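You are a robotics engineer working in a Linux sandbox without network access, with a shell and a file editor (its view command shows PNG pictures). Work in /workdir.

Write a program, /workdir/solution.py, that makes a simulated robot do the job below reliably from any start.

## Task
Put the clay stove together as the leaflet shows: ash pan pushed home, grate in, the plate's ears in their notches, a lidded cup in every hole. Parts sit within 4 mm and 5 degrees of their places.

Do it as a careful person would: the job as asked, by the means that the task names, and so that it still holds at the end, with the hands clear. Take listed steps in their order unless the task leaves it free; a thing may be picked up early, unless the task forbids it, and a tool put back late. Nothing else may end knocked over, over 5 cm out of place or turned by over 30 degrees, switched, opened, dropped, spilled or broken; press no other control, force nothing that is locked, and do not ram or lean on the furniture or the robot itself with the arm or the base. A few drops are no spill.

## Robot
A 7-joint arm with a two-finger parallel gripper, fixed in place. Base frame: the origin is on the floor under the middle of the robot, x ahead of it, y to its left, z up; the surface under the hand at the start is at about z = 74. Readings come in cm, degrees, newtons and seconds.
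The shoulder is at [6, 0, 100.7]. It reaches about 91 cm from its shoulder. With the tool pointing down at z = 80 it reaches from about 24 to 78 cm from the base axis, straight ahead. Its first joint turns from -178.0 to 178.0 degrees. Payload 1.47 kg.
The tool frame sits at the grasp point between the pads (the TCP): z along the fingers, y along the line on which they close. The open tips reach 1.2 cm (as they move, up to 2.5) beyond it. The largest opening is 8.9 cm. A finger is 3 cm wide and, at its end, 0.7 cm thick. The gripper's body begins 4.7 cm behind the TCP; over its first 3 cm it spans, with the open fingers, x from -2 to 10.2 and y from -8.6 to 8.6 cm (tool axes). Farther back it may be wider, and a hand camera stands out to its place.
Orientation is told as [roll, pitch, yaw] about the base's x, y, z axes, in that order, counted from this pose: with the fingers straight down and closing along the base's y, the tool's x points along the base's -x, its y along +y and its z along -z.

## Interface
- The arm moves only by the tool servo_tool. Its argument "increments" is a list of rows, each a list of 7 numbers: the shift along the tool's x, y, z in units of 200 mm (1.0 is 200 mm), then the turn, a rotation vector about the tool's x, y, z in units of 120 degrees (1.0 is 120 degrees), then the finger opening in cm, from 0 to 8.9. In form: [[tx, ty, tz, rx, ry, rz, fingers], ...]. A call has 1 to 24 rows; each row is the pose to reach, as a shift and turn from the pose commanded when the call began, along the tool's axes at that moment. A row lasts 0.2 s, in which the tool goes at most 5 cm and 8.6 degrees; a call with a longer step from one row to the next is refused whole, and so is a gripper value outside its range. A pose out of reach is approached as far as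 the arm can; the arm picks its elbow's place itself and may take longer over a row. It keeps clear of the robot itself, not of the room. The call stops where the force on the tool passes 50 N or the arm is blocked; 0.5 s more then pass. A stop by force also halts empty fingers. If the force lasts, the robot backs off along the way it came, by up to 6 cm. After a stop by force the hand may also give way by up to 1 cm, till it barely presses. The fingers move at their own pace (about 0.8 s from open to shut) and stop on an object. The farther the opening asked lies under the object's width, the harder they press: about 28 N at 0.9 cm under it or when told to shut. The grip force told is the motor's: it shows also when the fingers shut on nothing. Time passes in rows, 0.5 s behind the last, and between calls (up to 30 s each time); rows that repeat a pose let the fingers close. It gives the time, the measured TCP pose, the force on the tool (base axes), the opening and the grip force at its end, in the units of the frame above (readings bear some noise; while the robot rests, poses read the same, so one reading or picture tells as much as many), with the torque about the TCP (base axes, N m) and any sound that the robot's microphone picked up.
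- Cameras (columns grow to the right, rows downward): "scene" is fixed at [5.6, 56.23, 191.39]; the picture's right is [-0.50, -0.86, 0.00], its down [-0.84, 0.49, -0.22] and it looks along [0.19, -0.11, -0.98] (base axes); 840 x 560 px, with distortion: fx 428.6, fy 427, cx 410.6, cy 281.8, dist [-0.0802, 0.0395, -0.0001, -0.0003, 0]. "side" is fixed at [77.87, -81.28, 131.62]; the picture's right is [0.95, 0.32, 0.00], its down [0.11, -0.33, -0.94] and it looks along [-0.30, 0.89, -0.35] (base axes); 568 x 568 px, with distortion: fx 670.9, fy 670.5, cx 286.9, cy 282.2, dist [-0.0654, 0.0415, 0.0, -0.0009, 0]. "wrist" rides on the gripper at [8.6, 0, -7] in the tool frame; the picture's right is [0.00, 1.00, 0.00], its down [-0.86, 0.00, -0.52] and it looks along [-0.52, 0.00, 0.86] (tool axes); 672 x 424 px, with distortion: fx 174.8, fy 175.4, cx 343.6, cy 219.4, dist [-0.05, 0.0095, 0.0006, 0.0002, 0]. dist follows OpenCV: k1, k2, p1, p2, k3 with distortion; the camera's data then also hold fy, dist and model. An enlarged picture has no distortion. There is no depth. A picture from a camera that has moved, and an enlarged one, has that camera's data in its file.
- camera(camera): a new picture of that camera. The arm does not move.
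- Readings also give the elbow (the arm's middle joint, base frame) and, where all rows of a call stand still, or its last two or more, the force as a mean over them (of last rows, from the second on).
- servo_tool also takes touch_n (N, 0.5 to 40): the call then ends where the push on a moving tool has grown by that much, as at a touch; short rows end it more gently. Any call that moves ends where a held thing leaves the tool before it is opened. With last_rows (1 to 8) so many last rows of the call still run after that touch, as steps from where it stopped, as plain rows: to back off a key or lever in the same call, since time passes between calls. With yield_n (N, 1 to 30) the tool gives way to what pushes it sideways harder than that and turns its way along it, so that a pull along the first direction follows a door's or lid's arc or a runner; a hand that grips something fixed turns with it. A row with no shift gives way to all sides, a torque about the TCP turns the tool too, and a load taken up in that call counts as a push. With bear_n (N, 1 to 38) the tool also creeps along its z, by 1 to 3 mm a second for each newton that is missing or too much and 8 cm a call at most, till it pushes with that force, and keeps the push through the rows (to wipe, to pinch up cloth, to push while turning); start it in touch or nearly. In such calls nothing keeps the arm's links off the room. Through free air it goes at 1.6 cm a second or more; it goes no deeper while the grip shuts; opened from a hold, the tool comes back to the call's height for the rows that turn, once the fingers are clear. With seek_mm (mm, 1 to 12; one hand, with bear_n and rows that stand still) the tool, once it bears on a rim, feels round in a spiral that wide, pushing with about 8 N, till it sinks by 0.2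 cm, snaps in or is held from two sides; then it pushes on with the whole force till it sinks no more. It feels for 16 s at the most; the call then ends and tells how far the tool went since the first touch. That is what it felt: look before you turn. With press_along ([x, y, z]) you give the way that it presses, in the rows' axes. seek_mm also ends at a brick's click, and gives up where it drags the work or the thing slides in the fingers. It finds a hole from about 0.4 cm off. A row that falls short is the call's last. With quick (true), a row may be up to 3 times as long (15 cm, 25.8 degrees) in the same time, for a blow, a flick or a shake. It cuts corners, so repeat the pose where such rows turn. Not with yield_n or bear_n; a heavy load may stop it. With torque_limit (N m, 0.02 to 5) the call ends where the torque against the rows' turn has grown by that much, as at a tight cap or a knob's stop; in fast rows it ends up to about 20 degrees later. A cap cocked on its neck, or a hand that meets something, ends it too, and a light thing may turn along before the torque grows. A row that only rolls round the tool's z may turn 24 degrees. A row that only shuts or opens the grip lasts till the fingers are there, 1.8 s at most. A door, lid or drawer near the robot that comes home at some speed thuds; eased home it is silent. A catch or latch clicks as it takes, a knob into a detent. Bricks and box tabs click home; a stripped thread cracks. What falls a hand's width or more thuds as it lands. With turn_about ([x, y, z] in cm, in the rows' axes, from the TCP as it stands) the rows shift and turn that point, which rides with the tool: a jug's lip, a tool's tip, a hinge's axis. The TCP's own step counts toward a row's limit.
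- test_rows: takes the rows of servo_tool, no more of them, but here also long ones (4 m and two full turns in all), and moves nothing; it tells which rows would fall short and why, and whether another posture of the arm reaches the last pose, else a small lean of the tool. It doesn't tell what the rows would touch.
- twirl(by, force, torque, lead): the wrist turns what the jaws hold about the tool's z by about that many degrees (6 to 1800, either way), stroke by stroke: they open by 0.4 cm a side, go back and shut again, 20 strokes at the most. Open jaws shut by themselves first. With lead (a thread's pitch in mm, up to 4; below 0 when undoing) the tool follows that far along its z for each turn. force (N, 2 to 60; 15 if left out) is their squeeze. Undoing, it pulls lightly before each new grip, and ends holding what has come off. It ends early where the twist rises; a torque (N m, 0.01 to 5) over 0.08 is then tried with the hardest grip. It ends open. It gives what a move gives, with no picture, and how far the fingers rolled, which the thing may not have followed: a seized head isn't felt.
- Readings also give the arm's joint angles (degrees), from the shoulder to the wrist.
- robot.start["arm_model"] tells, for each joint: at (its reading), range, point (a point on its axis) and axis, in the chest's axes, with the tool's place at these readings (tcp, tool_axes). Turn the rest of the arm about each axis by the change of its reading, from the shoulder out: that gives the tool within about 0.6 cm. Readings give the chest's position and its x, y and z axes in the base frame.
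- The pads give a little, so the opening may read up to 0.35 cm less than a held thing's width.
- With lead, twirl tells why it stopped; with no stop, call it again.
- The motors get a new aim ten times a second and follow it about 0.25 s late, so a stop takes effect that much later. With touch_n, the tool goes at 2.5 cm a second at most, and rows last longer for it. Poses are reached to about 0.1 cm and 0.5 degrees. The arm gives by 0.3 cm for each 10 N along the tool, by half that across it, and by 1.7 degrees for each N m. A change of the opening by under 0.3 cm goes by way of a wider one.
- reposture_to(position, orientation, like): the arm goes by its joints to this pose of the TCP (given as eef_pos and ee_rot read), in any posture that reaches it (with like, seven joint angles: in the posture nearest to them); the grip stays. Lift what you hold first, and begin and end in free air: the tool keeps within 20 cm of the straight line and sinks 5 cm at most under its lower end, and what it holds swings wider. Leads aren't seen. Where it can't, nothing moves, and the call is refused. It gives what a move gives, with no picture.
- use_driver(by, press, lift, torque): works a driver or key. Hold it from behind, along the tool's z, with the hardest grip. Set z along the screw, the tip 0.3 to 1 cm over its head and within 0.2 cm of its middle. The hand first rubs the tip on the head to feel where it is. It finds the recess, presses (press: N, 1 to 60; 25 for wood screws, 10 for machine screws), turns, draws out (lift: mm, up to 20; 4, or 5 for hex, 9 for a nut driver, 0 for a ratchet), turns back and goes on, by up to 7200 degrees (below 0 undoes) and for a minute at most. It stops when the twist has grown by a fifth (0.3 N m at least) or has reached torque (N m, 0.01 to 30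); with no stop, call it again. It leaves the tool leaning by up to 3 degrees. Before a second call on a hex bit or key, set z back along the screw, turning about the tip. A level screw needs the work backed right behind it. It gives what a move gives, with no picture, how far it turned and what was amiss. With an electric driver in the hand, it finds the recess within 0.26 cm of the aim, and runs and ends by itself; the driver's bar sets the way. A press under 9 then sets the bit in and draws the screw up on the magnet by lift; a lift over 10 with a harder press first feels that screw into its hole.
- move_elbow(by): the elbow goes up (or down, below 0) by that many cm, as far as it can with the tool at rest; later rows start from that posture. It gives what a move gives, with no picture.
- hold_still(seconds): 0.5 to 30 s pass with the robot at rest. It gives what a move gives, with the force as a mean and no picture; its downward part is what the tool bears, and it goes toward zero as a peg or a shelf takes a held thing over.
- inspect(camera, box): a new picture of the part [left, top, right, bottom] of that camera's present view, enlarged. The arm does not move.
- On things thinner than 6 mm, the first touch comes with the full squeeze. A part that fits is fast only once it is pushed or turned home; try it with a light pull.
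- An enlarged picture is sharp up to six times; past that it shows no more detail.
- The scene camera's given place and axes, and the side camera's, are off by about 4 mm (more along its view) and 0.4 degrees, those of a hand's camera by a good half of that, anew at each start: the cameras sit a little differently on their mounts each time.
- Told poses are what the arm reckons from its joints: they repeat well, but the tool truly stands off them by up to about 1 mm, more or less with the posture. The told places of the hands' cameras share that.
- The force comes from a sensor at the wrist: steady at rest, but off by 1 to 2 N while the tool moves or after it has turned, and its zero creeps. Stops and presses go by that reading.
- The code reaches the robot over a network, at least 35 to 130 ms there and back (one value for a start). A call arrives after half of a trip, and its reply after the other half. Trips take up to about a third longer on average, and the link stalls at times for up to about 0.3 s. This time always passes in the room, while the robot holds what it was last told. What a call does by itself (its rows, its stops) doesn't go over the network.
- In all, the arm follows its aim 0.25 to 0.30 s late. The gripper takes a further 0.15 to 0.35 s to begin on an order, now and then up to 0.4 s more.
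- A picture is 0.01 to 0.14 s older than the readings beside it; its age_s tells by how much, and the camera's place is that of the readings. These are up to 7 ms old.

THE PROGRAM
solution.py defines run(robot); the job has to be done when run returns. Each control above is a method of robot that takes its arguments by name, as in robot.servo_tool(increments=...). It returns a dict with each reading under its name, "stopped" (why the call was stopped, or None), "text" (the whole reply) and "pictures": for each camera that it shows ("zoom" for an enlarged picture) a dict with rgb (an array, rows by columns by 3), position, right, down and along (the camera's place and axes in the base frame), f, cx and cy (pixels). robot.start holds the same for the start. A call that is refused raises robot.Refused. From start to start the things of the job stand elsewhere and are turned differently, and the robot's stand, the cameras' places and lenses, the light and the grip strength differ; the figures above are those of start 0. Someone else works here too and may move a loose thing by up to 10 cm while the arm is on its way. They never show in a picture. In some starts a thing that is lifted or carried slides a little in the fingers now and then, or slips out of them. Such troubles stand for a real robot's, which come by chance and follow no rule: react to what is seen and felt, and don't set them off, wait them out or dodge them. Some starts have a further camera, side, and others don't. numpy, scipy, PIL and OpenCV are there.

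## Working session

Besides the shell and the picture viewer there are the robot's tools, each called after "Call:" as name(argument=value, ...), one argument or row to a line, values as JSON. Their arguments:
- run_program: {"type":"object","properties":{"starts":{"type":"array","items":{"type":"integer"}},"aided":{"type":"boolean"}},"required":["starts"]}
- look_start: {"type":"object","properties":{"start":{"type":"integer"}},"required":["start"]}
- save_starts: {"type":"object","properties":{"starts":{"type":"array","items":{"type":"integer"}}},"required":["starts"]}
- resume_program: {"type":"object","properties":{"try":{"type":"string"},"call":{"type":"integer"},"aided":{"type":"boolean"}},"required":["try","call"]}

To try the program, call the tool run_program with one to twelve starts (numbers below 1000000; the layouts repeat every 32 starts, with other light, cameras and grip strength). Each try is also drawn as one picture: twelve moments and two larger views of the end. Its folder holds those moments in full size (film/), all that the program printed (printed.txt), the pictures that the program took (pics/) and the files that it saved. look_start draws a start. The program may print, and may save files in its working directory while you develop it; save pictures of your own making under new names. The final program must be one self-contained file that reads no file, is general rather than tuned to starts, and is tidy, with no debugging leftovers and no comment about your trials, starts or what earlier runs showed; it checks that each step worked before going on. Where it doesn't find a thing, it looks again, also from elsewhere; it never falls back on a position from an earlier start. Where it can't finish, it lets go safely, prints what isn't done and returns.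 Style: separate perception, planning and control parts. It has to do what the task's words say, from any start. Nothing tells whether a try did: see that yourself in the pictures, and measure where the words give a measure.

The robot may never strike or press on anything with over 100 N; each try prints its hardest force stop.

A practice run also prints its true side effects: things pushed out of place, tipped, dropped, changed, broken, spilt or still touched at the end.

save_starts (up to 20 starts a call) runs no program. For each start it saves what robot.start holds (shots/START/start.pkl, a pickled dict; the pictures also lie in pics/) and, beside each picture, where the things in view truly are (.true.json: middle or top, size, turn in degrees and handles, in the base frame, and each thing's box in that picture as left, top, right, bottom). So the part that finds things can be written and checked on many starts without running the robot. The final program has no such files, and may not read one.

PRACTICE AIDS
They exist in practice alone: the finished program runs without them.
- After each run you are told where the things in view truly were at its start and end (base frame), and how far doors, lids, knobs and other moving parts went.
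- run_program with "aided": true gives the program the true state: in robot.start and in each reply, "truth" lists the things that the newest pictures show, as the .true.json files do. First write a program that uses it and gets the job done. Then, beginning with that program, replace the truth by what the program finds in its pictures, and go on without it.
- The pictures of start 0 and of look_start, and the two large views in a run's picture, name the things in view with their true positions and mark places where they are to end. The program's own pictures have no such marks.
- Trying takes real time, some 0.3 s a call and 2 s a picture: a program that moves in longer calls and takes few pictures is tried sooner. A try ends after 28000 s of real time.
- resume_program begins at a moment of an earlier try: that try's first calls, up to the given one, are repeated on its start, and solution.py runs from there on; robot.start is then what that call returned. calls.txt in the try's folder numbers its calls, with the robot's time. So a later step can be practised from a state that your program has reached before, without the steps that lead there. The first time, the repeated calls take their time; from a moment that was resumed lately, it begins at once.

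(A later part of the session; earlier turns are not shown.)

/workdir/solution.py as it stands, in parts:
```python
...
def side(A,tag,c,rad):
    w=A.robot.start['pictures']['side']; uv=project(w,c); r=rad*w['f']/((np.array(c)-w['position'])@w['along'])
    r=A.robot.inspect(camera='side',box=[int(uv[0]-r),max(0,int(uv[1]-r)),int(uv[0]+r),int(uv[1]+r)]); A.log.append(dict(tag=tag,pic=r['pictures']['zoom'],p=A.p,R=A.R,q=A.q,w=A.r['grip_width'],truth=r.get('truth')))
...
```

View /workdir/view/m.jpg

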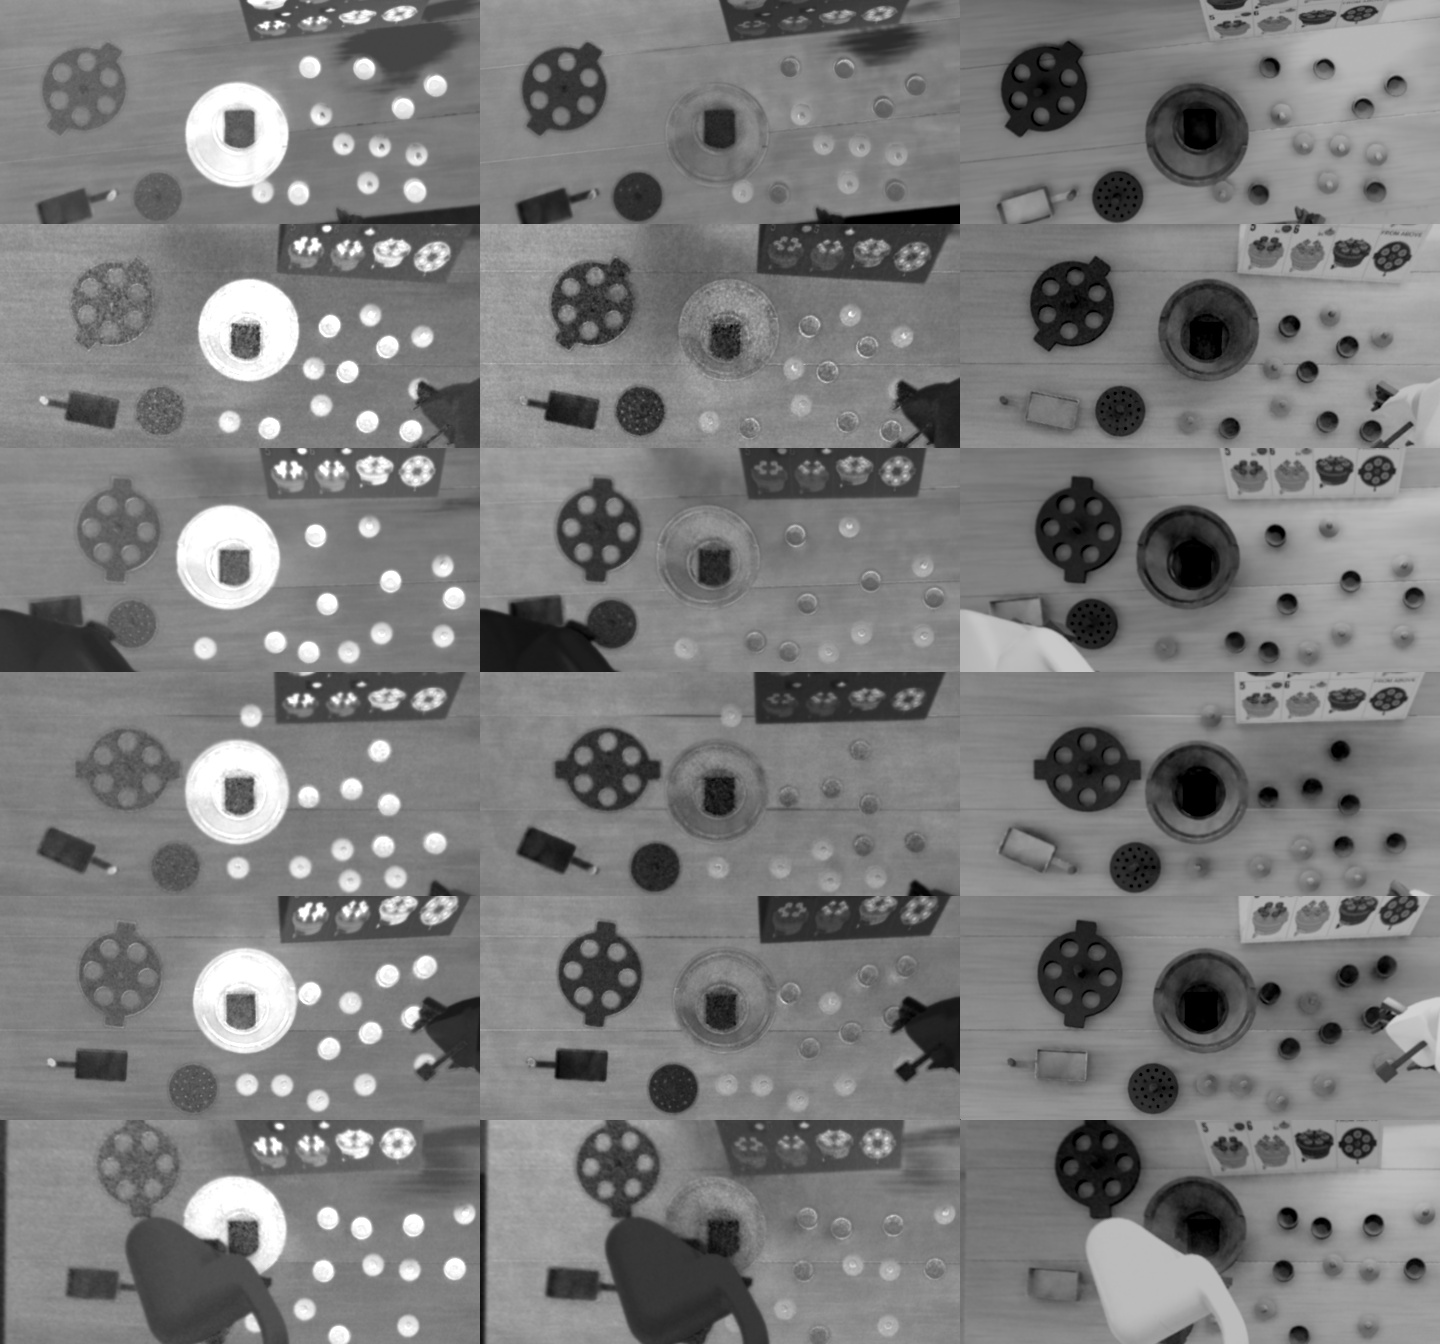

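```bash
cd /workdir; mkdir -p src; cat > src/a_model.py <<'E'
"""Puts the clay stove together: ash pan, grate, mould plate, six cups, six lids.

Lengths are in cm and angles in degrees; poses are 4 x 4 matrices in the base frame.
The file has five parts: shapes, perception, planning, control and the job itself.
"""
from dataclasses import dataclass, field
from functools import lru_cache
from itertools import product

import cv2
import numpy as np
from scipy import ndimage
from scipy.optimize import least_squares
from scipy.spatial.transform import Rotation

# ======================================================================================
# Shapes: poses, the hand and the parts
# ======================================================================================

TABLE_Z = 74.0
FINGERS_DOWN = np.diag([-1.0, 1.0, -1.0])
inverse = np.linalg.inv


class Setback(Exception):
    """A step did not work out and has to be taken up again."""


def frame(position=(0, 0, 0), turn=(0, 0, 0)):
    """The pose with this position and this rotation vector."""
    pose = np.eye(4)
    pose[:3, :3] = cv2.Rodrigues(np.radians(np.array(turn, float)))[0]
    pose[:3, 3] = position
    return pose


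def upright(x, y, z, yaw=0.0):
    return frame((x, y, z), (0, 0, yaw))


def raised(pose, height):
    return frame((0, 0, height)) @ pose


def moved(pose, points):
    return np.asarray(points, float) @ pose[:3, :3].T + pose[:3, 3]


def unit(vectors):
    return vectors / np.linalg.norm(vectors, axis=-1, keepdims=True)


def bearing(vector):
    return np.degrees(np.arctan2(vector[1], vector[0]))


def wrapped(angle, period=360.0):
    return (angle + period / 2) % period - period / 2


def yaw_of(pose):
    return bearing(pose[:2, 0])


def tilt_of(pose):
    return np.degrees(np.arccos(np.clip(pose[2, 2], -1, 1)))


def apart(pose, other):
    """The level distance between two poses."""
    return np.linalg.norm(pose[:2, 3] - other[:2, 3])


def ring(radius, z, count=16, centre=(0, 0), span=(0, 360)):
    angles = np.radians(span[0] + (span[1] - span[0]) * (np.arange(count) + 0.5) / count)
    return np.c_[centre[0] + radius * np.cos(angles), centre[1] + radius * np.sin(angles),
                 np.full(count, float(z))]


def lattice(xs, ys, zs):
    return np.stack(np.meshgrid(xs, ys, zs, indexing="ij"), -1).reshape(-1, 3).astype(float)


# ---- The hand ----

WIDEST = 8.9


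def hand_pose(position, heading, lean=0.0, roll=0.0):
    """The tool with its camera toward `heading`; a lean above 0 lifts the camera's side."""
    pose = frame(position)
    pose[:3, :3] = Rotation.from_euler(
        "ZYX", [heading + 180, lean, roll], degrees=True).as_matrix() @ FINGERS_DOWN
    return pose


def hand_angles(pose):
    """The heading, lean and roll of a tool pose."""
    return Rotation.from_matrix(pose[:3, :3] @ FINGERS_DOWN).as_euler("ZYX", degrees=True) - [180, 0, 0]


def tip_depth(opening):
    """How far the finger tips reach beyond the TCP: they swing on links 5.5 cm long."""
    return np.sqrt(5.5 ** 2 - (opening / 2 - 0.9) ** 2) - 3.0


def finger_boxes(opening):
    """The fingers and their links as (x, y, z) ranges in the tool frame."""
    pad, tip = opening / 2, tip_depth(opening)
    finger = [((-1.55, 1.55), (pad, pad + 0.75), (tip - 5.6, tip)),
              ((-0.9, 0.9), (pad + 0.7, pad + 1.4), (tip - 5.6, tip - 0.9)),
              ((-1.7, 1.7), (pad + 0.3, pad + 2.2), (-4.7, tip - 4.0)),
              ((-0.8, 0.8), (3.0, 5.4 + 0.36 * opening), (-8.5, tip - 6.0))]
    return finger + [(x, (-y[1], -y[0]), z) for x, y, z in finger]


PALM_BOX = ((-2.8, 2.8), (-5.3, 5.3), (-8.2, -4.6))
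UPPER_HAND_BOXES = [((-3.8, 3.8), (-5.3, 5.3), (-24.0, -8.2)),
                    ((-5.9, -3.0), (-2.3, 2.3), (-12.4, -8.2)),
                    ((3.0, 8.0), (-0.6, 0.6), (-13.0, -8.5)),
                    ((7.3, 10.9), (-1.4, 1.4), (-10.0, -6.3))]


def box_points(box, spacing, margin=0.0):
    return lattice(*(np.linspace(low - margin, high + margin, int((high - low) / spacing) + 2)
                     for low, high in box))


@lru_cache
def hand_points(opening):
    """Points that fill the hand, in the tool frame."""
    return np.vstack([box_points(box, 1.6) for box in finger_boxes(opening)]
                     + [box_points(box, 3.5) for box in [PALM_BOX] + UPPER_HAND_BOXES])


# ---- Edges that pictures show ----

# Two ways in which redness, yellowness and brightness may rise from outside an edge to inside.
CLAY_EDGE = ((1.0, 0.0, 0.0), (1.0, 0.0, 0.0))
LID_EDGE = ((0.8, 0.5, 0.0), (0.0, 0.5, 0.2))
IRON_EDGE = ((-0.5, -0.5, -0.1), (0.0, 0.0, -0.3))
STEEL_EDGE = ((-0.7, -0.7, 0.0), (-0.4, -0.4, 0.2))
LIT_EDGE = ((0.0, 0.0, 0.7), (0.0, 0.0, 0.7))

# An edge is part of the outline on the side near the camera, on the far side, or always.
NEAR, FAR, ALWAYS = 1, -1, 0
EDGE = np.dtype([("point", float, 3), ("tangent", float, 3), ("side", int), ("cue", float, (2, 3))])


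def edge(points, side, cue):
    """An edge through these points; seen from above, the part lies to its left."""
    samples = np.zeros(len(points), EDGE)
    samples["point"], samples["side"], samples["cue"] = points, side, cue
    samples["tangent"] = unit(np.gradient(points, axis=0, edge_order=2))
    return samples


def wall(points, bottom, top, cue):
    """The two edges of an upright wall that stands on these points."""
    return np.r_[edge(points + [0, 0, bottom], NEAR, cue), edge(points + [0, 0, top], FAR, cue)]


def line(start, end, z=0.0, count=12):
    return np.linspace((*start, z), (*end, z), count)


def twice(edges):
    """These edges and their copy half a turn round."""
    copy = edges.copy()
    copy["point"] *= [-1, -1, 1]
    copy["tangent"] *= [-1, -1, 1]
    return np.r_[edges, copy]


# ---- The parts; each has its origin under its middle ----

HIDDEN, WOOD, CLAY, BLACK, GREY = 0, 1, 2, 4, 8
ANY = WOOD | CLAY | BLACK | GREY


@dataclass(frozen=True)
class Grip:
    point: tuple      # the lowest point between the pads, in the part's frame
    width: float      # the part's width there
    opening: float    # the opening with which the fingers come and go


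@dataclass(eq=False)
class Kind:
    name: str
    colours: list              # (points, the materials that a picture shows there)
    count: int = 1
    period: float = 0.0        # the turn after which it looks the same; 0 if it is round
    columns: list = field(default_factory=list)   # (x, y, radius, height): they enclose it
    edges: np.ndarray = None
    grip: Grip = None

    @property
    def radius(self):
        return max(np.hypot(x, y) + radius for x, y, radius, _ in self.columns)

    @property
    def hull(self):
        return np.vstack([ring(radius, z, int(8 + 2 * radius), (x, y))
                          for x, y, radius, height in self.columns for z in (0, height)])


@dataclass(eq=False)
class Part:
    kind: Kind
    pose: np.ndarray
    seated: bool = False


# The stove's door faces along its -y; its notches lie on its x axis.
STOVE_RADIUS, STOVE_HEIGHT = 11.9, 10.6
SILL_Z, GRATE_Z, PLATE_Z = 0.4, 5.0, 9.75
CHAMBER_BACK = 4.2
RIM_EDGES = twice(np.r_[edge(ring(11.9, 10.42, 60, span=(16, 164)), ALWAYS, CLAY_EDGE),
                        edge(ring(11.85, PLATE_Z, 8, span=(-9, 9)), ALWAYS, CLAY_EDGE)])
CHAMBER_EDGES = np.r_[edge(line((-3.89, -2.5), (-3.89, 2.8), 3.38, 24), ALWAYS, CLAY_EDGE),
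                      edge(line((-3.0, 4.19), (3.0, 4.19), 3.38, 24), ALWAYS, CLAY_EDGE),
                      edge(line((3.89, 2.8), (3.89, -2.5), 3.38, 24), ALWAYS, CLAY_EDGE)]
CHAMBER_COLOURS = [(np.r_[lattice([-3.5, 3.5], range(-3, 4), [3.4]), lattice(range(-3, 4), [3.8], [3.4])],
                    ANY - CLAY),
                   (lattice(np.linspace(-2, 2, 9), [-4.5, -4.8], [3.4]), ANY - CLAY),
                   (np.r_[lattice([-4.3, 4.3], range(-3, 4), [3.4]), lattice(range(-3, 4), [4.6], [3.4])],
                    CLAY)]
STOVE = Kind("stove",
             colours=[(np.r_[ring(11.2, 10.4, 32), ring(8.0, 7.5)], CLAY),
                      (ring(12.7, 10.4, 32), ANY - CLAY), (ring(1.5, 3.4, 8), ANY - CLAY)],
             columns=[(0, 0, STOVE_RADIUS, STOVE_HEIGHT)], edges=np.r_[RIM_EDGES, CHAMBER_EDGES])

# The pan's tray lies toward its +y, its knob toward its -y.
PAN_NOSE, PAN_KNOB = 9.7, -8.7
PAN_KNOB_GRIP = Grip((0, PAN_KNOB - 0.5, 1.0), 1.9, 4.5)
PAN = Kind("ash pan", period=360,
           colours=[(lattice([0, -2, 2], [3.5, -0.5, 1.5, 5.5, 7.5], [1.0]), GREY),
                    (np.r_[lattice([-3, 3], range(-2, 10, 2), [1.2]),
                           lattice([-1.5, 0, 1.5], [-2, 9], [1.2])], GREY | BLACK),
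                    (np.r_[lattice([-4.8, 4.8], range(-2, 10, 2), [1.2]),
                           lattice([-3, -2, 2, 3], [-4, 10.8], [1.2])], WOOD | CLAY),
                    (lattice([-0.3, 0.3], [-4.5, -5.5, -6.5], [0.3]), ANY - WOOD),
                    (ring(0.4, 2.0, 6, (0, PAN_KNOB)), CLAY)],
           columns=[(0, 0.2, 4.8, 2.0), (0, 6.8, 4.8, 2.0), (0, PAN_KNOB, 1.3, 3.2)],
           edges=np.r_[edge(line((3.7, -2.2), (3.7, 9.2), 1.9, 30), ALWAYS, STEEL_EDGE),
                       edge(line((3.2, 9.7), (-3.2, 9.7), 1.9, 24), ALWAYS, STEEL_EDGE),
                       edge(line((-3.7, 9.2), (-3.7, -2.2), 1.9, 30), ALWAYS, STEEL_EDGE),
                       edge(line((-3.2, -2.8), (3.2, -2.8), 1.9, 24), ALWAYS, STEEL_EDGE),
                       edge(line((0.8, -7.0), (0.8, -3.5), 0.23), ALWAYS, STEEL_EDGE),
                       edge(line((-0.8, -3.5), (-0.8, -7.0), 0.23), ALWAYS, STEEL_EDGE),
                       edge(ring(0.92, 2.96, 24, (0, -8.78)), FAR, CLAY_EDGE)],
           grip=Grip((0, -0.9, 0.4), 7.4, WIDEST))

GRATE = Kind("grate",
             colours=[(np.r_[ring(2.2, 1.0, 8), ring(5.7, 0.7, 24)], BLACK),
                      (ring(7.2, 0.5, 24), ANY - BLACK)],
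             columns=[(0, 0, 6.3, 1.0), (0, 0, 1.2, 3.4)],
             edges=wall(ring(6.3, 0, 90), 0.05, 0.97, IRON_EDGE), grip=Grip((0, 0, 1.45), 1.8, 4.5))

# The plate's ears lie on its x axis.
PLATE_THICKNESS = 1.12
HOLES = ring(6.8, 0, 6)[:, :2]
EAR_EDGES = twice(np.r_[wall(line((10.8, -2.5), (12.6, -2.5), count=8), 0, 1.1, IRON_EDGE),
                        wall(line((13.11, -2.0), (13.11, 2.0), count=10), 0, 1.1, IRON_EDGE),
                        wall(line((12.6, 2.5), (10.8, 2.5), count=8), 0, 1.1, IRON_EDGE)])
PLATE = Kind("mould plate", period=180,
             colours=[(np.r_[ring(2.5, 1.1, 6), ring(9.8, 0.8, 18), ring(6.8, 1.1, 6, span=(30, 390))], BLACK),
                      (np.vstack([ring(1.2, 0.6, 4, hole) for hole in HOLES]), ANY - BLACK),
                      (lattice([-12.4, -11.4, 11.4, 12.4], [-1.8, 1.8], [0.8]), BLACK),
                      (np.r_[ring(11.5, 0.6, 10, span=(15, 165)), ring(11.5, 0.6, 10, span=(195, 345))],
                       ANY - BLACK)],
             columns=[(0, 0, 10.5, 1.1), (0, 0, 1.3, 4.4), (11, 0, 3.3, 1.1), (-11, 0, 3.3, 1.1)],
             edges=np.concatenate(
                 [twice(wall(ring(10.5, 0, 40, span=(18, 162)), 0, PLATE_THICKNESS, IRON_EDGE)), EAR_EDGES]
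                 + [wall(ring(2.24, 0, 24, hole, (360, 0)), 0, PLATE_THICKNESS, IRON_EDGE) for hole in HOLES]),
             grip=Grip((0, 0, 1.7), 2.2, 5.0))

CUP_FOOT, CUP_HEIGHT = 1.0, 2.4
CUP = Kind("cup", count=6,
           colours=[(np.r_[ring(0.8, 1.7, 4), ring(2.2, 1.7)], CLAY), (ring(3.6, 1.7), ANY - CLAY)],
           columns=[(0, 0, 2.7, CUP_HEIGHT)],
           edges=np.r_[wall(ring(2.69, 0, 60), 1.08, 2.33, CLAY_EDGE),
                       edge(ring(2.32, 2.39, 48, span=(360, 0)), ALWAYS, LIT_EDGE)],
           grip=Grip((0, 0, 1.3), 5.4, 6.8))

LID_FLANGE = 0.7
LID = Kind("lid", count=6,
           colours=[(np.r_[ring(1.3, 1.2, 6), ring(2.1, 0.9)], CLAY), (ring(3.4, 0.9), ANY - CLAY)],
           columns=[(0, 0, 2.65, 1.5), (0, 0, 1.0, 3.4)],
           edges=wall(ring(2.645, 0, 72), LID_FLANGE, 0.97, LID_EDGE), grip=Grip((0, 0, 1.9), 1.5, 3.4))


def on_leaflet(across, up):
    """Points of the leaflet's face, which leans back toward its +y."""
    return moved(frame(turn=(55, 0, 0)), lattice(across, up, [0]))


LEAFLET_CORNERS = on_leaflet([-21, 21], [0, 29.7])
LEAFLET = Kind("leaflet", period=360,
               colours=[(np.r_[on_leaflet([0, -20.2, -10.1, 10.1, 20.2], [1.5, 6, 11, 16, 21]),
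                               on_leaflet([-15, -5, 5, 15], [0.7])], GREY),
                        (on_leaflet([-16.5, -13.5, -6.5, -3.5, 3.5, 6.5, 13.5, 16.5], [5, 17]), ANY - GREY),
                        (lattice(range(-20, 21, 5), [-1.0], [0]), WOOD),
                        (on_leaflet([-22.3, 22.3], [1, 4, 7]), WOOD)])

LOOSE_KINDS = (PAN, GRATE, PLATE, CUP, LID)

E
cat > src/b_perception.py <<'E'

# ======================================================================================
# Perception
# ======================================================================================


class Lens:
    """A camera's place and optics; `fix` corrects the place that the robot tells."""

    def __init__(self, picture, fix):
        self.told = frame(picture["position"])
        self.told[:3, :3] = np.stack([picture[axis] for axis in ("right", "down", "along")], 1)
        self.pose = self.told @ fix
        self.focal = np.array([picture["f"], picture.get("fy", picture["f"])])
        self.centre = np.array([picture["cx"], picture["cy"]])
        self.distortion = picture.get("dist", np.zeros(5))
        self.size = np.array(picture["rgb"].shape[1::-1])

    def pixels(self, points):
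        """Where points given in the camera's own frame lie in the picture."""
        k1, k2, p1, p2, k3 = self.distortion
        depth = np.maximum(points[..., 2], 0.01)
        x, y = points[..., 0] / depth, points[..., 1] / depth
        r2 = x * x + y * y
        gain = 1 + r2 * (k1 + r2 * (k2 + r2 * k3))
        bent = np.stack([x * gain + 2 * p1 * x * y + p2 * (r2 + 2 * x * x),
                         y * gain + p1 * (r2 + 2 * y * y) + 2 * p2 * x * y], -1)
        bent /= np.maximum(1, np.abs(bent).max(-1, keepdims=True) / 10)
        return bent * self.focal + self.centre

    def project(self, points):
        return self.pixels(moved(inverse(self.pose), points))


class View(Lens):
    """A picture, as the redness, yellowness and brightness of its pixels."""

    def __init__(self, picture, fix):
        super().__init__(picture, fix)
        smooth = cv2.GaussianBlur(np.asarray(picture["rgb"], np.float32), (0, 0), 0.8)
        red, green, blue = cv2.split(np.log(smooth + 8))
        self.colour = cv2.merge([red - green, green - blue, green])
        self.clear = np.ones(green.shape, np.uint8)
        self.tool = None
        self._materials = None

    def hide(self, points):
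        """Leaves out what lies behind the convex body that these points span."""
        cv2.fillConvexPoly(self.clear, cv2.convexHull(self.project(points).round().astype(np.int32)), 0)

    def read(self, image, pixels):
        """An image's values at these pixels; 0 outside it."""
        index = pixels.round().astype(int)
        inside = ((index >= 0) & (index < self.size)).all(-1)
        index[~inside] = 0
        values = image[index[..., 1], index[..., 0]]
        values[~inside] = 0
        return values

    def materials(self, points):
        """The material that shows at each point, judged against the colour of the table's wood."""
        if self._materials is None:
            red, yellow, _ = cv2.split(self.colour)
            woody = (red > 0.04) & (red < 0.34) & (yellow > 0.18) & (yellow > red - 0.04) & (self.clear > 0)
            wood = np.median(self.colour[woody] if woody.any() else self.colour.reshape(-1, 3), axis=0)
            red, yellow, bright = cv2.split(self.colour - wood)
            self._materials = np.select(
                [red > 0.13, (bright < -0.5) & (yellow < -0.1), red + yellow < -0.27],
                [CLAY, BLACK, GREY], WOOD).astype(np.uint8)
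        return self.read(self._materials * self.clear, self.project(points))


# ---- Finding things by their colours ----


def colour_match(view, colours, places):
    """How well a view agrees with a thing at each place (x, y, z, yaw), from 0 to 1."""
    yaws = np.radians(places[:, 3:])
    cos, sin = np.cos(yaws), np.sin(yaws)
    total = np.zeros(len(places))
    for points, wanted in colours:
        x, y, z = points.T
        seen = view.materials(places[:, None, :3]
                              + np.stack([cos * x - sin * y, sin * x + cos * y, z + 0 * cos], -1))
        total += ((seen & wanted) > 0).sum(1) / np.maximum((seen > 0).sum(1), 0.6 * len(points))
    return total / len(colours)


def best_place(view, kind, place, step):
    """Refines a place: the middle of the places around it that match best."""
    for scale in (1.0, 0.4):
        shifts = np.linspace(-step, step, 7) * scale
        turns = np.linspace(-9, 9, 7) * scale if kind.period else [0]
        places = place + np.insert(lattice(shifts, shifts, turns), 2, 0, axis=1)
        scores = colour_match(view, kind.colours, places)
        place = places[scores > scores.max() - 0.01].mean(0)
    return place, scores.max()


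def spot(view, kind, centre, reach, z=TABLE_Z, least=0.84):
    """The poses, best first, at which a view shows things of a kind within reach of a point."""
    step = 0.8 if kind.count > 1 else 1.5
    shifts = np.arange(-reach, reach + step, step)
    points = lattice(centre[0] + shifts, centre[1] + shifts, [z])
    sight = view.pose[:3, 3] - points
    points = points[(sight[:, 2] > 0.52 * np.linalg.norm(sight, axis=1))]
    nearest, wanted = min(((point, wanted) for group, wanted in kind.colours for point in group),
                          key=lambda sample: np.hypot(*sample[0][:2]))
    around = view.materials(points[:, None] + ring(np.hypot(*nearest[:2]), nearest[2], 6))
    points = points[(around & wanted).any(1)]
    if kind is LEAFLET:
        points = points[(view.materials(points[:, None] + ring(1.5, 0, 6)) == WOOD).any(1)]
    if not len(points):
        return []
    batches = [np.c_[points, np.full(len(points), yaw)] for yaw in np.arange(0, kind.period or 1, 10)]
    places = np.vstack(batches)
    scores = np.concatenate([colour_match(view, kind.colours, batch) for batch in batches])
    found = []
    for _ in range(3 * kind.count + 3):
        if scores.max() < least - 0.2:
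            break
        seed = places[scores.argmax()]
        scores[np.linalg.norm(places[:, :2] - seed[:2], axis=1) < 3.5] = 0
        found.append(best_place(view, kind, seed, step))
    poses = []
    for place, score in sorted(found, key=lambda find: -find[1]):
        if score >= least and all(apart(upright(*place), pose) > 4 for pose in poses):
            poses.append(upright(*place))
    if kind in (CUP, LID):
        poses = [pose for pose in poses if is_lid_coloured(view, pose) == (kind is LID)]
    return poses[:kind.count]


def is_lid_coloured(view, pose):
    """Lids are of a paler and yellower clay than cups."""
    inside, outside = (np.median(view.read(view.colour, view.project(moved(pose, points))), axis=0)
                       for points in (ring(1.5, 1.5, 24), ring(3.9, 1.0, 24)))
    return (inside - outside) @ [0, 1, 0.4] > -0.16


def wood_around(view, pose):
    """Points of the bare wooden surface on which a thing stands."""
    shifts = np.arange(-110.0, 111.0)
    points = lattice(pose[0, 3] + shifts, pose[1, 3] + shifts, [TABLE_Z])
    wood = (view.materials(points) == WOOD).reshape(len(shifts), -1)
    patches = ndimage.label(ndimage.binary_opening(wood, np.ones((3, 3))))[0].ravel()
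    near = patches[(patches > 0) & (np.linalg.norm(points - pose[:3, 3], axis=1) < 24)]
    return points[np.isin(patches, near)]


# ---- Measuring poses by their edges ----


def find_edges(view, edges, pose, reach):
    """Seeks the edges of a part at `pose`, in the camera's frame, up to `reach` to either side.

    Gives the points whose edge was found, the normals of the planes through the camera in which
    these edges lie, and the number of points that ought to be in sight.
    """
    points, tangents = moved(pose, edges["point"]), edges["tangent"] @ pose[:3, :3].T
    outward = np.cross(tangents, pose[:3, 2])
    facing = -(outward * unit(points)).sum(1)
    across = unit(np.cross(tangents, points))
    across *= np.sign((across * outward).sum(1))[:, None]
    ends = points[:, None] + across[:, None] * np.array([-0.1, 0, 0.1])[:, None]
    shown = (((edges["side"] == ALWAYS) | (edges["side"] * facing > 0.03))
             & view.read(view.clear, view.pixels(ends)).all(1))
    if not shown.any():
        return np.zeros((0, 3)), np.zeros((0, 3)), 0
    edges, points, tangents, across = edges[shown], points[shown], tangents[shown], across[shown]

    step = np.maximum(reach / 12, 0.7 * points[:, 2] / view.focal[0])
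    offsets = step[:, None] * np.arange(-16, 17)
    colour, clear = 0, True
    for along in (-0.08, -0.04, 0, 0.04, 0.08):
        pixels = view.pixels((points + along * tangents)[:, None] + offsets[..., None] * across[:, None])
        colour = colour + cv2.remap(view.colour, pixels.astype(np.float32), None, cv2.INTER_LINEAR) / 5
        clear = clear & (view.read(view.clear, pixels) > 0)
    fall = ndimage.correlate1d(colour, [0.25, 0.4, 0.35, 0, -0.35, -0.4, -0.25], axis=1)
    strength = np.einsum("nsc,nkc->nsk", fall, edges["cue"]).max(2)
    is_peak = ((strength >= ndimage.maximum_filter1d(strength, 3, axis=1)) & (strength > 0.06)
               & ndimage.minimum_filter1d(clear, 7, axis=1) & (np.abs(offsets) <= reach + step[:, None] / 2))
    merit = np.where(is_peak, strength / (1 + 0.5 * (offsets / reach) ** 2), 0)
    rows = np.flatnonzero(is_peak.any(1))
    peak = merit[rows].argmax(1)
    before, top, after = (strength[rows, peak + k] for k in (-1, 0, 1))
    offset = offsets[rows, peak] + step[rows] * 0.5 * (before - after) / (before - 2 * top + after - 1e-9)
    seen = points[rows] + offset[:, None] * across[rows]
    return edges["point"][rows], unit(np.cross(seen, tangents[rows])), len(edges)


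def fit_edges(views, edges, poses_for, spread, reach):
    """Finds the numbers for which the edges, at `poses_for(numbers)`, agree best with the views.

    `poses_for` gives a pose in each camera's frame; `spread` is the likely size of each number.
    Gives the numbers and the share of the edge points in sight that agree with them.
    """
    spread = np.array(spread, float)
    scaled = np.zeros(len(spread))

    def misses(values):
        return np.concatenate([(moved(pose, points) * normals).sum(1)
                               for pose, (points, normals, _) in zip(poses_for(values * spread), found)])

    def residuals(values):
        miss = misses(values)
        return np.r_[miss / np.sqrt(1 + (3 * miss / reach) ** 2) / 0.06, values]

    for reach in np.geomspace(reach, 0.12, 4):
        found = [find_edges(view, edges, pose, reach) for view, pose in zip(views, poses_for(scaled * spread))]
        scaled = least_squares(residuals, scaled, method="lm", xtol=1e-4, ftol=1e-4).x
    in_sight = max(sum(count for _, _, count in found), 20)
    return scaled * spread, (np.abs(misses(scaled)) < 0.07).sum() / in_sight


STANDING = (1.0, 1.0, 0.01, 0.05, 0.05, 5.0)
UNSETTLED = (0.5, 0.5, 0.3, 4.0, 4.0, 3.0)


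def measure(view, edges, guess, spread=STANDING, reach=0.5, pivot=None):
    """The pose of a part near `guess`, and the share of its edges that bear it out.

    `spread` is the likely shift and turn in the axes of `pivot`, or else of the part.
    """
    pivot = guess if pivot is None else pivot
    before, after = inverse(view.pose) @ pivot, inverse(pivot) @ guess
    change, share = fit_edges([view], edges, lambda v: [before @ frame(v[:3], v[3:]) @ after], spread, reach)
    return pivot @ frame(change[:3], change[3:]) @ after, share


def measure_empty_stove(view, guess):
    """The stove's pose in a view from above; its dark ash chamber tells where the door is."""
    centre = measure(view, RIM_EDGES, guess, reach=1.0)[0][:3, 3]
    places = np.array([[*centre, yaw] for yaw in range(0, 360, 2)])
    scores = ndimage.uniform_filter1d(colour_match(view, CHAMBER_COLOURS, places), 9, mode="wrap")
    return measure(view, STOVE.edges, upright(*places[scores.argmax()]))


def calibrate(views, stove):
    """From several wrist views of the stove: the camera's correction, the stove's pose, the agreement."""
    def poses_for(v):
        return [inverse(view.told @ frame(v[:3], v[3:6])) @ stove @ upright(v[6], v[7], 0, v[8])
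                for view in views]

    v, share = fit_edges(views, STOVE.edges, poses_for, [0.15, 0.15, 0.25, 0.25, 0.25, 0.25, 1, 1, 3], 0.7)
    return frame(v[:3], v[3:6]), stove @ upright(v[6], v[7], 0, v[8]), share


def measure_held(view, kind, hold):
    """The pose of a held part in the tool's frame; between the pads it can slide and swing."""
    pads = view.tool @ frame((0, 0, tip_depth(kind.grip.width) - 0.7))
    spread = (0.3, 0.05, 0.3, 0.5, 4.0, 0.5 if kind is PAN else 3.0)
    pose, share = measure(view, kind.edges, view.tool @ hold, spread, 0.5, pads)
    return inverse(view.tool) @ pose, share


class Eyes:
    """Takes pictures with the scene camera and the wrist camera."""

    def __init__(self, robot, arm):
        self.robot, self.arm = robot, arm
        self.scene_fix, self.wrist_fix = np.eye(4), np.eye(4)
        self.wrist_lens = Lens(self._picture("wrist"), self.wrist_fix)
        self.mount = inverse(arm.pose) @ self.wrist_lens.told

    def _picture(self, camera):
        return self.robot.camera(camera=camera)["pictures"][camera]

    def _without_hand(self, picture):
        view = View(picture, self.wrist_fix)
        view.tool = view.told @ inverse(self.mount)
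        for box in finger_boxes(self.arm.opening) + [PALM_BOX]:
            view.hide(moved(view.tool, box_points(box, 3.0, margin=0.08)))
        return view

    def scene(self):
        return View(self._picture("scene"), self.scene_fix)

    def wrist(self):
        return self._without_hand(self._picture("wrist"))

    def close_up(self, points):
        """An enlarged wrist picture that takes in these points."""
        lens = self.wrist_lens
        pixels = lens.pixels(moved(inverse(self.arm.pose @ self.mount), points))
        low = np.clip(pixels.min(0) - 12, 0, lens.size - 60)
        high = np.clip(pixels.max(0) + 12, low + 59, lens.size - 1)
        reply = self.robot.inspect(camera="wrist", box=[int(v) for v in (*low, *high)])
        return self._without_hand(reply["pictures"]["zoom"])


class World:
    """What is known of the table and of the things on it."""

    def __init__(self, centre):
        self.centre = centre
        self.stove = None
        self.leaflet = None
        self.table = np.zeros((0, 2), np.float32)
        self.parts = []

    def of(self, kind, seated=None):
        return [part for part in self.parts if part.kind is kind and seated in (None, part.seated)]

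    def lacks(self, kinds):
        return (self.stove is None or self.leaflet is None
                or any(len(self.of(kind)) < kind.count for kind in kinds))

    def inside_table(self, points):
        """How far each point lies from the table's nearest edge; below 0 beyond it."""
        sides = unit(np.roll(self.table, -1, axis=0) - self.table)
        offsets = points[..., None, :2] - self.table
        return (sides[:, 0] * offsets[..., 1] - sides[:, 1] * offsets[..., 0]).min(-1)

    def survey(self, view):
        """Takes in a wide view: the stove, the leaflet, the table and the loose parts."""
        if self.stove is None:
            self.stove = next(iter(spot(view, STOVE, self.centre, 95)), None)
        if self.stove is None:
            return
        if self.leaflet is None:
            self.leaflet = next(iter(spot(view, LEAFLET, self.stove[:2, 3], 60, least=0.72)), None)
        outline = np.r_[self.table, wood_around(view, self.stove)[:, :2]].astype(np.float32)
        if len(outline) > 2:
            self.table = cv2.convexHull(outline)[:, 0]
            self.notice(view, self.stove[:2, 3], 85)

    def notice(self, view, centre, reach):
        """Brings the loose parts within reach of a point up to date."""
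        view.hide(moved(self.stove, np.r_[ring(12.3, STOVE_HEIGHT, 32), ring(9.2, 0, 32)]))
        if self.leaflet is not None:
            view.hide(moved(self.leaflet, on_leaflet(np.linspace(-21, 21, 9), np.linspace(0, 29.7, 7))))
        for part in [part for part in self.parts if not part.seated]:
            if (view.materials(moved(part.pose, part.kind.colours[0][0])) == WOOD).mean() > 0.6:
                self.parts.remove(part)
        for kind in LOOSE_KINDS:
            if len(self.of(kind, seated=True)) < kind.count:
                for pose in spot(view, kind, centre, reach):
                    if self.inside_table(pose[:3, 3]) > -1:
                        self._enter(kind, pose)

    def _enter(self, kind, pose):
        known = [part for part in self.of(kind, seated=False) if kind.count == 1 or apart(part.pose, pose) < 3.5]
        if known:
            known[0].pose = pose
        else:
            self.parts = [part for part in self.parts if part.seated or apart(part.pose, pose) > 3.5]
            self.parts.append(Part(kind, pose))

    def shift(self, offset):
        """Moves all that is known by a level offset."""
        self.table = (self.table + offset[:2]).astype(np.float32)
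        for pose in [self.stove, self.leaflet] + [part.pose for part in self.parts]:
            if pose is not None:
                pose[:2, 3] += offset[:2]

E
cat > dev/t_survey.py <<'E'
import sys,pickle,json,glob,time
exec(open('src/a_model.py').read()+open('src/b_perception.py').read())
ids=[int(a) for a in sys.argv[1:]] or sorted(int(x.split('/')[1]) for x in glob.glob('shots/*'))
N={'ash pan':PAN,'fire grate':GRATE,'mould plate':PLATE,'clay cake cup':CUP,'clay cup lid':LID}
for i in sorted(ids,key=lambda i:i%32):
    s=pickle.load(open(f'shots/{i}/start.pkl','rb')); T=json.load(open(f'shots/{i}/pics/000_scene.true.json'))['things']
    t0=time.time(); v=View(s['pictures']['scene'],np.eye(4)); w=World(np.array([6,0])); w.survey(v); dt=time.time()-t0
    if w.stove is None: print(i,'no stove'); continue
    v=View(s['pictures']['scene'],np.eye(4))
    sc=lambda k,p:round(float(colour_match(v,k.colours,np.array([[*p[:3,3],yaw_of(p)]]))[0]),2)
    scs={k.name[-5:]:min([sc(k,p.pose) for p in w.of(k)] or [0]) for k in LOOSE_KINDS}; ls=None if w.leaflet is None else sc(LEAFLET,w.leaflet)
    off=np.array(T[0]['centre'])-w.stove[:3,3]; w.shift(off); S=upright(*w.stove[:3,3],T[0]['yaw'])
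    miss=[];err=[];used=[]
    for o in T[1:]:
        c=[p for p in w.of(N[o['name']]) if np.linalg.norm(p.pose[:2,3]-o['centre'][:2])<2 and (not p.kind.period or abs(wrapped(yaw_of(p.pose)-o['yaw'],p.kind.period))<8)]
        if c: used.append(c[0]); err.append(np.linalg.norm(c[0].pose[:2,3]-o['centre'][:2]))
        else: miss.append(o['name'][-5:])
    L=None if w.leaflet is None else inverse(S)@w.leaflet
    print(i,'%.1fs'%dt,'err %.1f'%max(err),list(scs.values()),'miss',miss,'FALSE' if len(used)<len(w.parts) else '',[(p.kind.name,p.pose[:2,3].round()) for p in w.parts if p not in used],'leaf',None if L is None else (L[:2,3].round(1).tolist(),round(yaw_of(L))),ls,'tbl',np.round(sorted(cv2.minAreaRect(w.table)[1])))
E
python3 dev/t_survey.py
```

```text
0 5.3s err 0.6 [0.93, 1.0, 1.0, 0.84, 1.0] miss ['e cup']  [] leaf ([30.3, 18.2], 0) 0.96 tbl [ 70. 130.]
32 3.9s err 0.3 [1.0, 1.0, 1.0, 1.0, 1.0] miss []  [] leaf ([30.0, 18.1], 1) 0.97 tbl [ 70. 130.]
64 4.6s err 0.9 [1.0, 1.0, 1.0, 0.84, 0.94] miss []  [] leaf ([30.2, 17.8], 1) 0.91 tbl [ 69. 127.]
1 2.9s err 0.5 [1.0, 1.0, 1.0, 1.0, 1.0] miss ['p lid']  [] leaf ([21.4, 17.3], 4) 1.0 tbl [ 69. 129.]
33 3.8s err 0.4 [0.93, 1.0, 1.0, 1.0, 1.0] miss []  [] leaf ([22.2, 17.6], 4) 1.0 tbl [ 69. 129.]
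65 4.9s err 0.4 [1.0, 1.0, 1.0, 1.0, 0.84] miss []  [] leaf ([21.6, 17.8], 5) 0.98 tbl [ 70. 130.]
2 5.5s err 0.4 [0.86, 0, 0.86, 1.0, 1.0] miss ['h pan', 'grate'] FALSE [('ash pan', array([27., 32.]))] leaf ([17.4, 18.6], 3) 1.0 tbl [ 70. 130.]
34 4.1s err 0.7 [0.93, 1.0, 1.0, 1.0, 0.95] miss []  [] leaf ([18.6, 18.3], 4) 1.0 tbl [ 69. 128.]
66 5.1s err 0.2 [0.97, 0, 0, 1.0, 1.0] miss ['grate', 'plate', 'p lid']  [] leaf ([17.9, 18.3], 3) 1.0 tbl [ 69. 129.]
3 4.4s err 0.5 [1.0, 0, 1.0, 1.0, 1.0] miss ['grate', 'p lid']  [] leaf ([27.9, 16.7], 2) 1.0 tbl [ 69. 129.]
35 2.7s err 0.3 [0.97, 1.0, 1.0, 1.0, 1.0] miss []  [] leaf ([28.1, 16.6], 1) 0.96 tbl [ 67. 129.]
67 4.7s err 0.8 [1.0, 1.0, 1.0, 0.88, 1.0] miss ['p lid', 'e cup', 'p lid'] FALSE [('cup', array([64., 72.]))] leaf ([38.0, 17.9], 5) 0.94 tbl [ 70. 129.]
4 2.7s err 0.3 [1.0, 1.0, 1.0, 1.0, 1.0] miss []  [] leaf ([21.6, 19.7], 5) 0.97 tbl [ 69. 129.]
36 3.3s err 0.5 [0.97, 1.0, 1.0, 1.0, 1.0] miss ['p lid']  [] leaf ([21.7, 20.1], 5) 1.0 tbl [ 69. 130.]
68 2.7s err 0.5 [1.0, 1.0, 1.0, 1.0, 1.0] miss []  [] leaf ([21.4, 20.2], 3) 0.99 tbl [ 70. 130.]
5 3.4s err 0.5 [1.0, 1.0, 1.0, 1.0, 1.0] miss []  [] leaf ([21.7, 19.8], 6) 1.0 tbl [ 69. 129.]
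37 4.2s err 0.3 [1.0, 1.0, 1.0, 1.0, 1.0] miss []  [] leaf ([22.1, 19.8], 5) 0.98 tbl [ 70. 129.]
69 3.4s err 0.4 [0.96, 1.0, 1.0, 1.0, 1.0] miss []  [] leaf ([21.7, 20.1], 6) 1.0 tbl [ 70. 129.]
6 2.6s err 0.3 [1.0, 1.0, 1.0, 1.0, 1.0] miss []  [] leaf ([31.4, 18.7], 3) 0.98 tbl [ 69. 129.]
38 3.8s err 0.8 [1.0, 1.0, 1.0, 0.9, 1.0] miss ['p lid']  [] leaf ([31.0, 19.1], 1) 0.98 tbl [ 70. 129.]
70 4.0s err 0.7 [1.0, 1.0, 1.0, 0.84, 1.0] miss []  [] leaf ([31.6, 18.8], 0) 0.96 tbl [ 70. 129.]
7 4.1s err 0.3 [1.0, 1.0, 1.0, 1.0, 1.0] miss []  [] leaf ([21.2, 18.7], 2) 1.0 tbl [ 70. 130.]
39 2.9s err 0.8 [0.98, 0.96, 1.0, 1.0, 1.0] miss []  [] leaf ([20.9, 18.6], 2) 0.94 tbl [ 69. 129.]
71 4.1s err 0.1 [0.97, 1.0, 1.0, 1.0, 1.0] miss []  [] leaf ([21.5, 18.7], 2) 0.97 tbl [ 69. 129.]
8 3.9s err 0.7 [1.0, 1.0, 1.0, 1.0, 0.91] miss []  [] leaf ([24.1, 22.9], 9) 0.94 tbl [ 69. 129.]
40 3.4s err 0.5 [1.0, 1.0, 1.0, 1.0, 1.0] miss []  [] leaf ([23.6, 22.6], 6) 1.0 tbl [ 69. 129.]
72 4.6s err 0.5 [1.0, 1.0, 1.0, 1.0, 1.0] miss []  [] leaf ([23.3, 22.8], 5) 0.98 tbl [ 70. 131.]
1000 4.5s err 0.6 [1.0, 0, 0.97, 1.0, 1.0] miss ['grate']  [] leaf ([22.9, 22.9], 6) 1.0 tbl [ 70. 130.]
9 4.0s err 0.8 [1.0, 1.0, 0.98, 1.0, 1.0] miss ['p lid']  [] leaf ([29.2, 16.4], -4) 1.0 tbl [ 70. 129.]
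41 4.3s err 0.4 [1.0, 1.0, 1.0, 1.0, 1.0] miss []  [] leaf ([29.3, 16.7], -5) 0.96 tbl [ 69. 130.]
73 3.6s err 0.7 [1.0, 0, 1.0, 0.88, 0.95] miss ['grate']  [] leaf ([29.1, 16.0], -4) 1.0 tbl [ 70. 130.]
10 2.9s err 0.7 [0.99, 1.0, 1.0, 0.94, 0.93] miss []  [] leaf ([31.0, 18.3], 2) 1.0 tbl [ 69. 128.]
42 4.1s err 0.6 [0.9, 1.0, 1.0, 0.93, 0.89] miss ['h pan', 'e cup', 'p lid'] FALSE [('ash pan', array([ 49., -26.]))] leaf ([31.7, 18.3], 1) 0.89 tbl [ 68. 128.]
74 4.1s err 0.4 [1.0, 0, 0, 1.0, 1.0] miss ['grate', 'plate', 'e cup']  [] leaf ([30.7, 18.9], 2) 0.99 tbl [ 70. 130.]
11 3.9s err 0.4 [0, 1.0, 0.9, 1.0, 1.0] miss ['h pan']  [] leaf ([24.3, 18.6], 0) 1.0 tbl [ 69. 129.]
43 4.3s err 0.6 [0.96, 1.0, 1.0, 1.0, 1.0] miss []  [] leaf ([23.9, 18.4], 0) 1.0 tbl [ 70. 129.]
12 4.3s err 0.6 [0, 0.98, 1.0, 1.0, 0.98] miss ['h pan']  [] leaf ([28.6, 18.0], 0) 1.0 tbl [ 69. 130.]
44 4.1s err 0.5 [1.0, 1.0, 1.0, 1.0, 1.0] miss ['e cup']  [] leaf ([29.6, 18.6], -1) 0.92 tbl [ 71. 131.]
13 2.6s err 0.5 [1.0, 0, 1.0, 1.0, 1.0] miss ['grate', 'p lid']  [] leaf ([32.8, 11.3], -6) 1.0 tbl [ 70. 130.]
45 2.5s err 0.4 [1.0, 1.0, 1.0, 1.0, 1.0] miss []  [] leaf ([32.1, 11.3], -8) 0.97 tbl [ 70. 130.]
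14 2.9s err 0.6 [1.0, 0.89, 0.89, 1.0, 1.0] miss ['p lid']  [] leaf ([21.9, 15.8], -10) 1.0 tbl [ 70. 130.]
46 3.5s err 0.3 [1.0, 1.0, 1.0, 1.0, 1.0] miss []  [] leaf ([22.8, 16.3], -12) 1.0 tbl [ 70. 130.]
15 2.8s err 0.5 [1.0, 1.0, 1.0, 1.0, 1.0] miss []  [] leaf ([32.7, 14.9], -2) 0.94 tbl [ 69. 129.]
47 3.0s err 0.3 [0.93, 1.0, 1.0, 1.0, 1.0] miss []  [] leaf ([32.6, 14.4], -3) 0.93 tbl [ 70. 129.]
16 3.7s err 0.7 [0.93, 1.0, 1.0, 0.97, 1.0] miss []  [] leaf ([21.4, 17.6], 7) 0.91 tbl [ 70. 129.]
48 3.7s err 0.5 [1.0, 1.0, 1.0, 0.85, 1.0] miss ['p lid', 'p lid']  [] leaf ([21.8, 18.2], 7) 0.98 tbl [ 70. 129.]
17 3.9s err 0.8 [0.87, 1.0, 1.0, 0.88, 1.0] miss ['h pan', 'p lid'] FALSE [('ash pan', array([62., 15.]))] leaf ([21.6, 17.3], -8) 0.94 tbl [ 69. 129.]
49 2.8s err 0.7 [1.0, 1.0, 1.0, 1.0, 1.0] miss []  [] leaf ([21.2, 17.2], -6) 0.98 tbl [ 70. 131.]
18 4.1s err 0.4 [1.0, 0, 1.0, 1.0, 1.0] miss ['grate', 'p lid']  [] leaf ([19.3, 20.7], 8) 1.0 tbl [ 69. 129.]
50 2.5s err 0.5 [1.0, 1.0, 1.0, 1.0, 1.0] miss ['p lid']  [] leaf ([19.4, 20.4], 8) 1.0 tbl [ 69. 129.]
19 2.3s err 0.4 [0.93, 1.0, 1.0, 1.0, 1.0] miss ['p lid']  [] leaf ([29.2, 19.5], 8) 1.0 tbl [ 69. 129.]
51 2.8s err 0.3 [0.98, 1.0, 1.0, 1.0, 1.0] miss []  [] leaf ([29.4, 19.4], 8) 0.99 tbl [ 70. 129.]
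20 3.2s err 0.4 [0.93, 1.0, 1.0, 0.94, 1.0] miss []  [] leaf ([31.6, 18.7], 6) 0.89 tbl [ 69. 129.]
52 3.4s err 0.3 [0.97, 1.0, 1.0, 1.0, 1.0] miss []  [] leaf ([31.0, 19.1], 7) 1.0 tbl [ 70. 130.]
21 3.8s err 0.9 [0.99, 0, 0, 1.0, 1.0] miss ['grate', 'plate', 'p lid']  [] leaf ([17.3, 16.6], -4) 1.0 tbl [ 68. 128.]
53 3.6s err 0.4 [1.0, 1.0, 1.0, 0.91, 1.0] miss ['e cup']  [] leaf ([18.2, 17.2], -4) 0.99 tbl [ 70. 130.]
22 3.1s err 0.6 [0.94, 1.0, 1.0, 1.0, 1.0] miss []  [] leaf ([22.5, 16.1], 0) 1.0 tbl [ 69. 128.]
54 no stove
23 2.2s err 0.5 [1.0, 1.0, 1.0, 1.0, 1.0] miss ['p lid']  [] leaf ([19.2, 21.1], -4) 0.97 tbl [ 69. 129.]
55 3.7s err 0.4 [1.0, 1.0, 1.0, 1.0, 1.0] miss []  [] leaf ([19.4, 20.8], -5) 0.99 tbl [ 70. 130.]
24 2.3s err 0.7 [1.0, 1.0, 1.0, 1.0, 0.89] miss []  [] leaf ([29.1, 14.5], -4) 0.98 tbl [ 69. 128.]
56 5.1s err 0.4 [1.0, 1.0, 1.0, 0.85, 1.0] miss ['e cup', 'p lid']  [] leaf ([28.2, 14.3], -3) 0.98 tbl [ 69. 128.]
25 4.9s err 0.9 [1.0, 0, 0, 1.0, 1.0] miss ['grate', 'plate']  [] leaf ([30.5, 17.4], 8) 1.0 tbl [ 69. 130.]
57 4.7s err 0.7 [0.99, 1.0, 1.0, 0.91, 1.0] miss []  [] leaf ([31.3, 16.5], 8) 0.9 tbl [ 69. 128.]
26 4.2s err 0.3 [0, 0.92, 0, 1.0, 1.0] miss ['h pan', 'plate']  [] leaf ([30.5, 18.2], 4) 1.0 tbl [ 69. 129.]
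58 4.6s err 0.5 [0.97, 1.0, 1.0, 1.0, 1.0] miss []  [] leaf ([31.0, 17.9], 4) 0.97 tbl [ 69. 128.]
27 2.5s err 0.8 [1.0, 1.0, 1.0, 0.85, 1.0] miss []  [] leaf ([22.3, 17.9], 0) 0.97 tbl [ 70. 131.]
59 4.8s err 0.9 [0.7, 0, 1.0, 1.0, 0.93] miss ['h pan', 'grate', 'p lid'] FALSE [('ash pan', array([43.,  1.]))] leaf ([21.9, 17.3], 3) 0.93 tbl [ 69. 128.]
28 4.7s err 0.5 [0.97, 1.0, 1.0, 1.0, 0.98] miss ['p lid']  [] leaf ([22.5, 19.7], 9) 1.0 tbl [ 68. 128.]
60 4.0s err 0.8 [0.83, 0, 1.0, 1.0, 1.0] miss ['h pan', 'grate', 'p lid', 'e cup'] FALSE [('ash pan', array([42., -5.]))] leaf ([22.2, 19.9], 8) 1.0 tbl [ 69. 129.]
29 3.0s err 0.8 [1.0, 1.0, 1.0, 1.0, 0.91] miss []  [] leaf ([27.6, 18.4], -2) 1.0 tbl [ 58. 130.]
61 3.5s err 0.5 [1.0, 0.93, 1.0, 1.0, 1.0] miss []  [] leaf ([27.2, 17.8], -3) 0.98 tbl [ 69. 128.]
30 4.7s err 0.4 [0.97, 1.0, 1.0, 1.0, 1.0] miss ['e cup', 'p lid']  [] leaf ([17.3, 16.7], -7) 0.99 tbl [ 68. 129.]
62 2.0s err 0.5 [1.0, 1.0, 1.0, 1.0, 0.91] miss ['p lid']  [] leaf ([17.3, 17.1], -6) 0.98 tbl [ 69. 129.]
31 3.6s err 0.4 [1.0, 1.0, 1.0, 1.0, 1.0] miss []  [] leaf ([23.3, 17.9], -6) 0.98 tbl [ 70. 129.]
63 2.2s err 0.5 [1.0, 0, 0, 1.0, 1.0] miss ['grate', 'plate']  [] leaf ([23.4, 17.9], -5) 0.98 tbl [ 70. 130.]
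```

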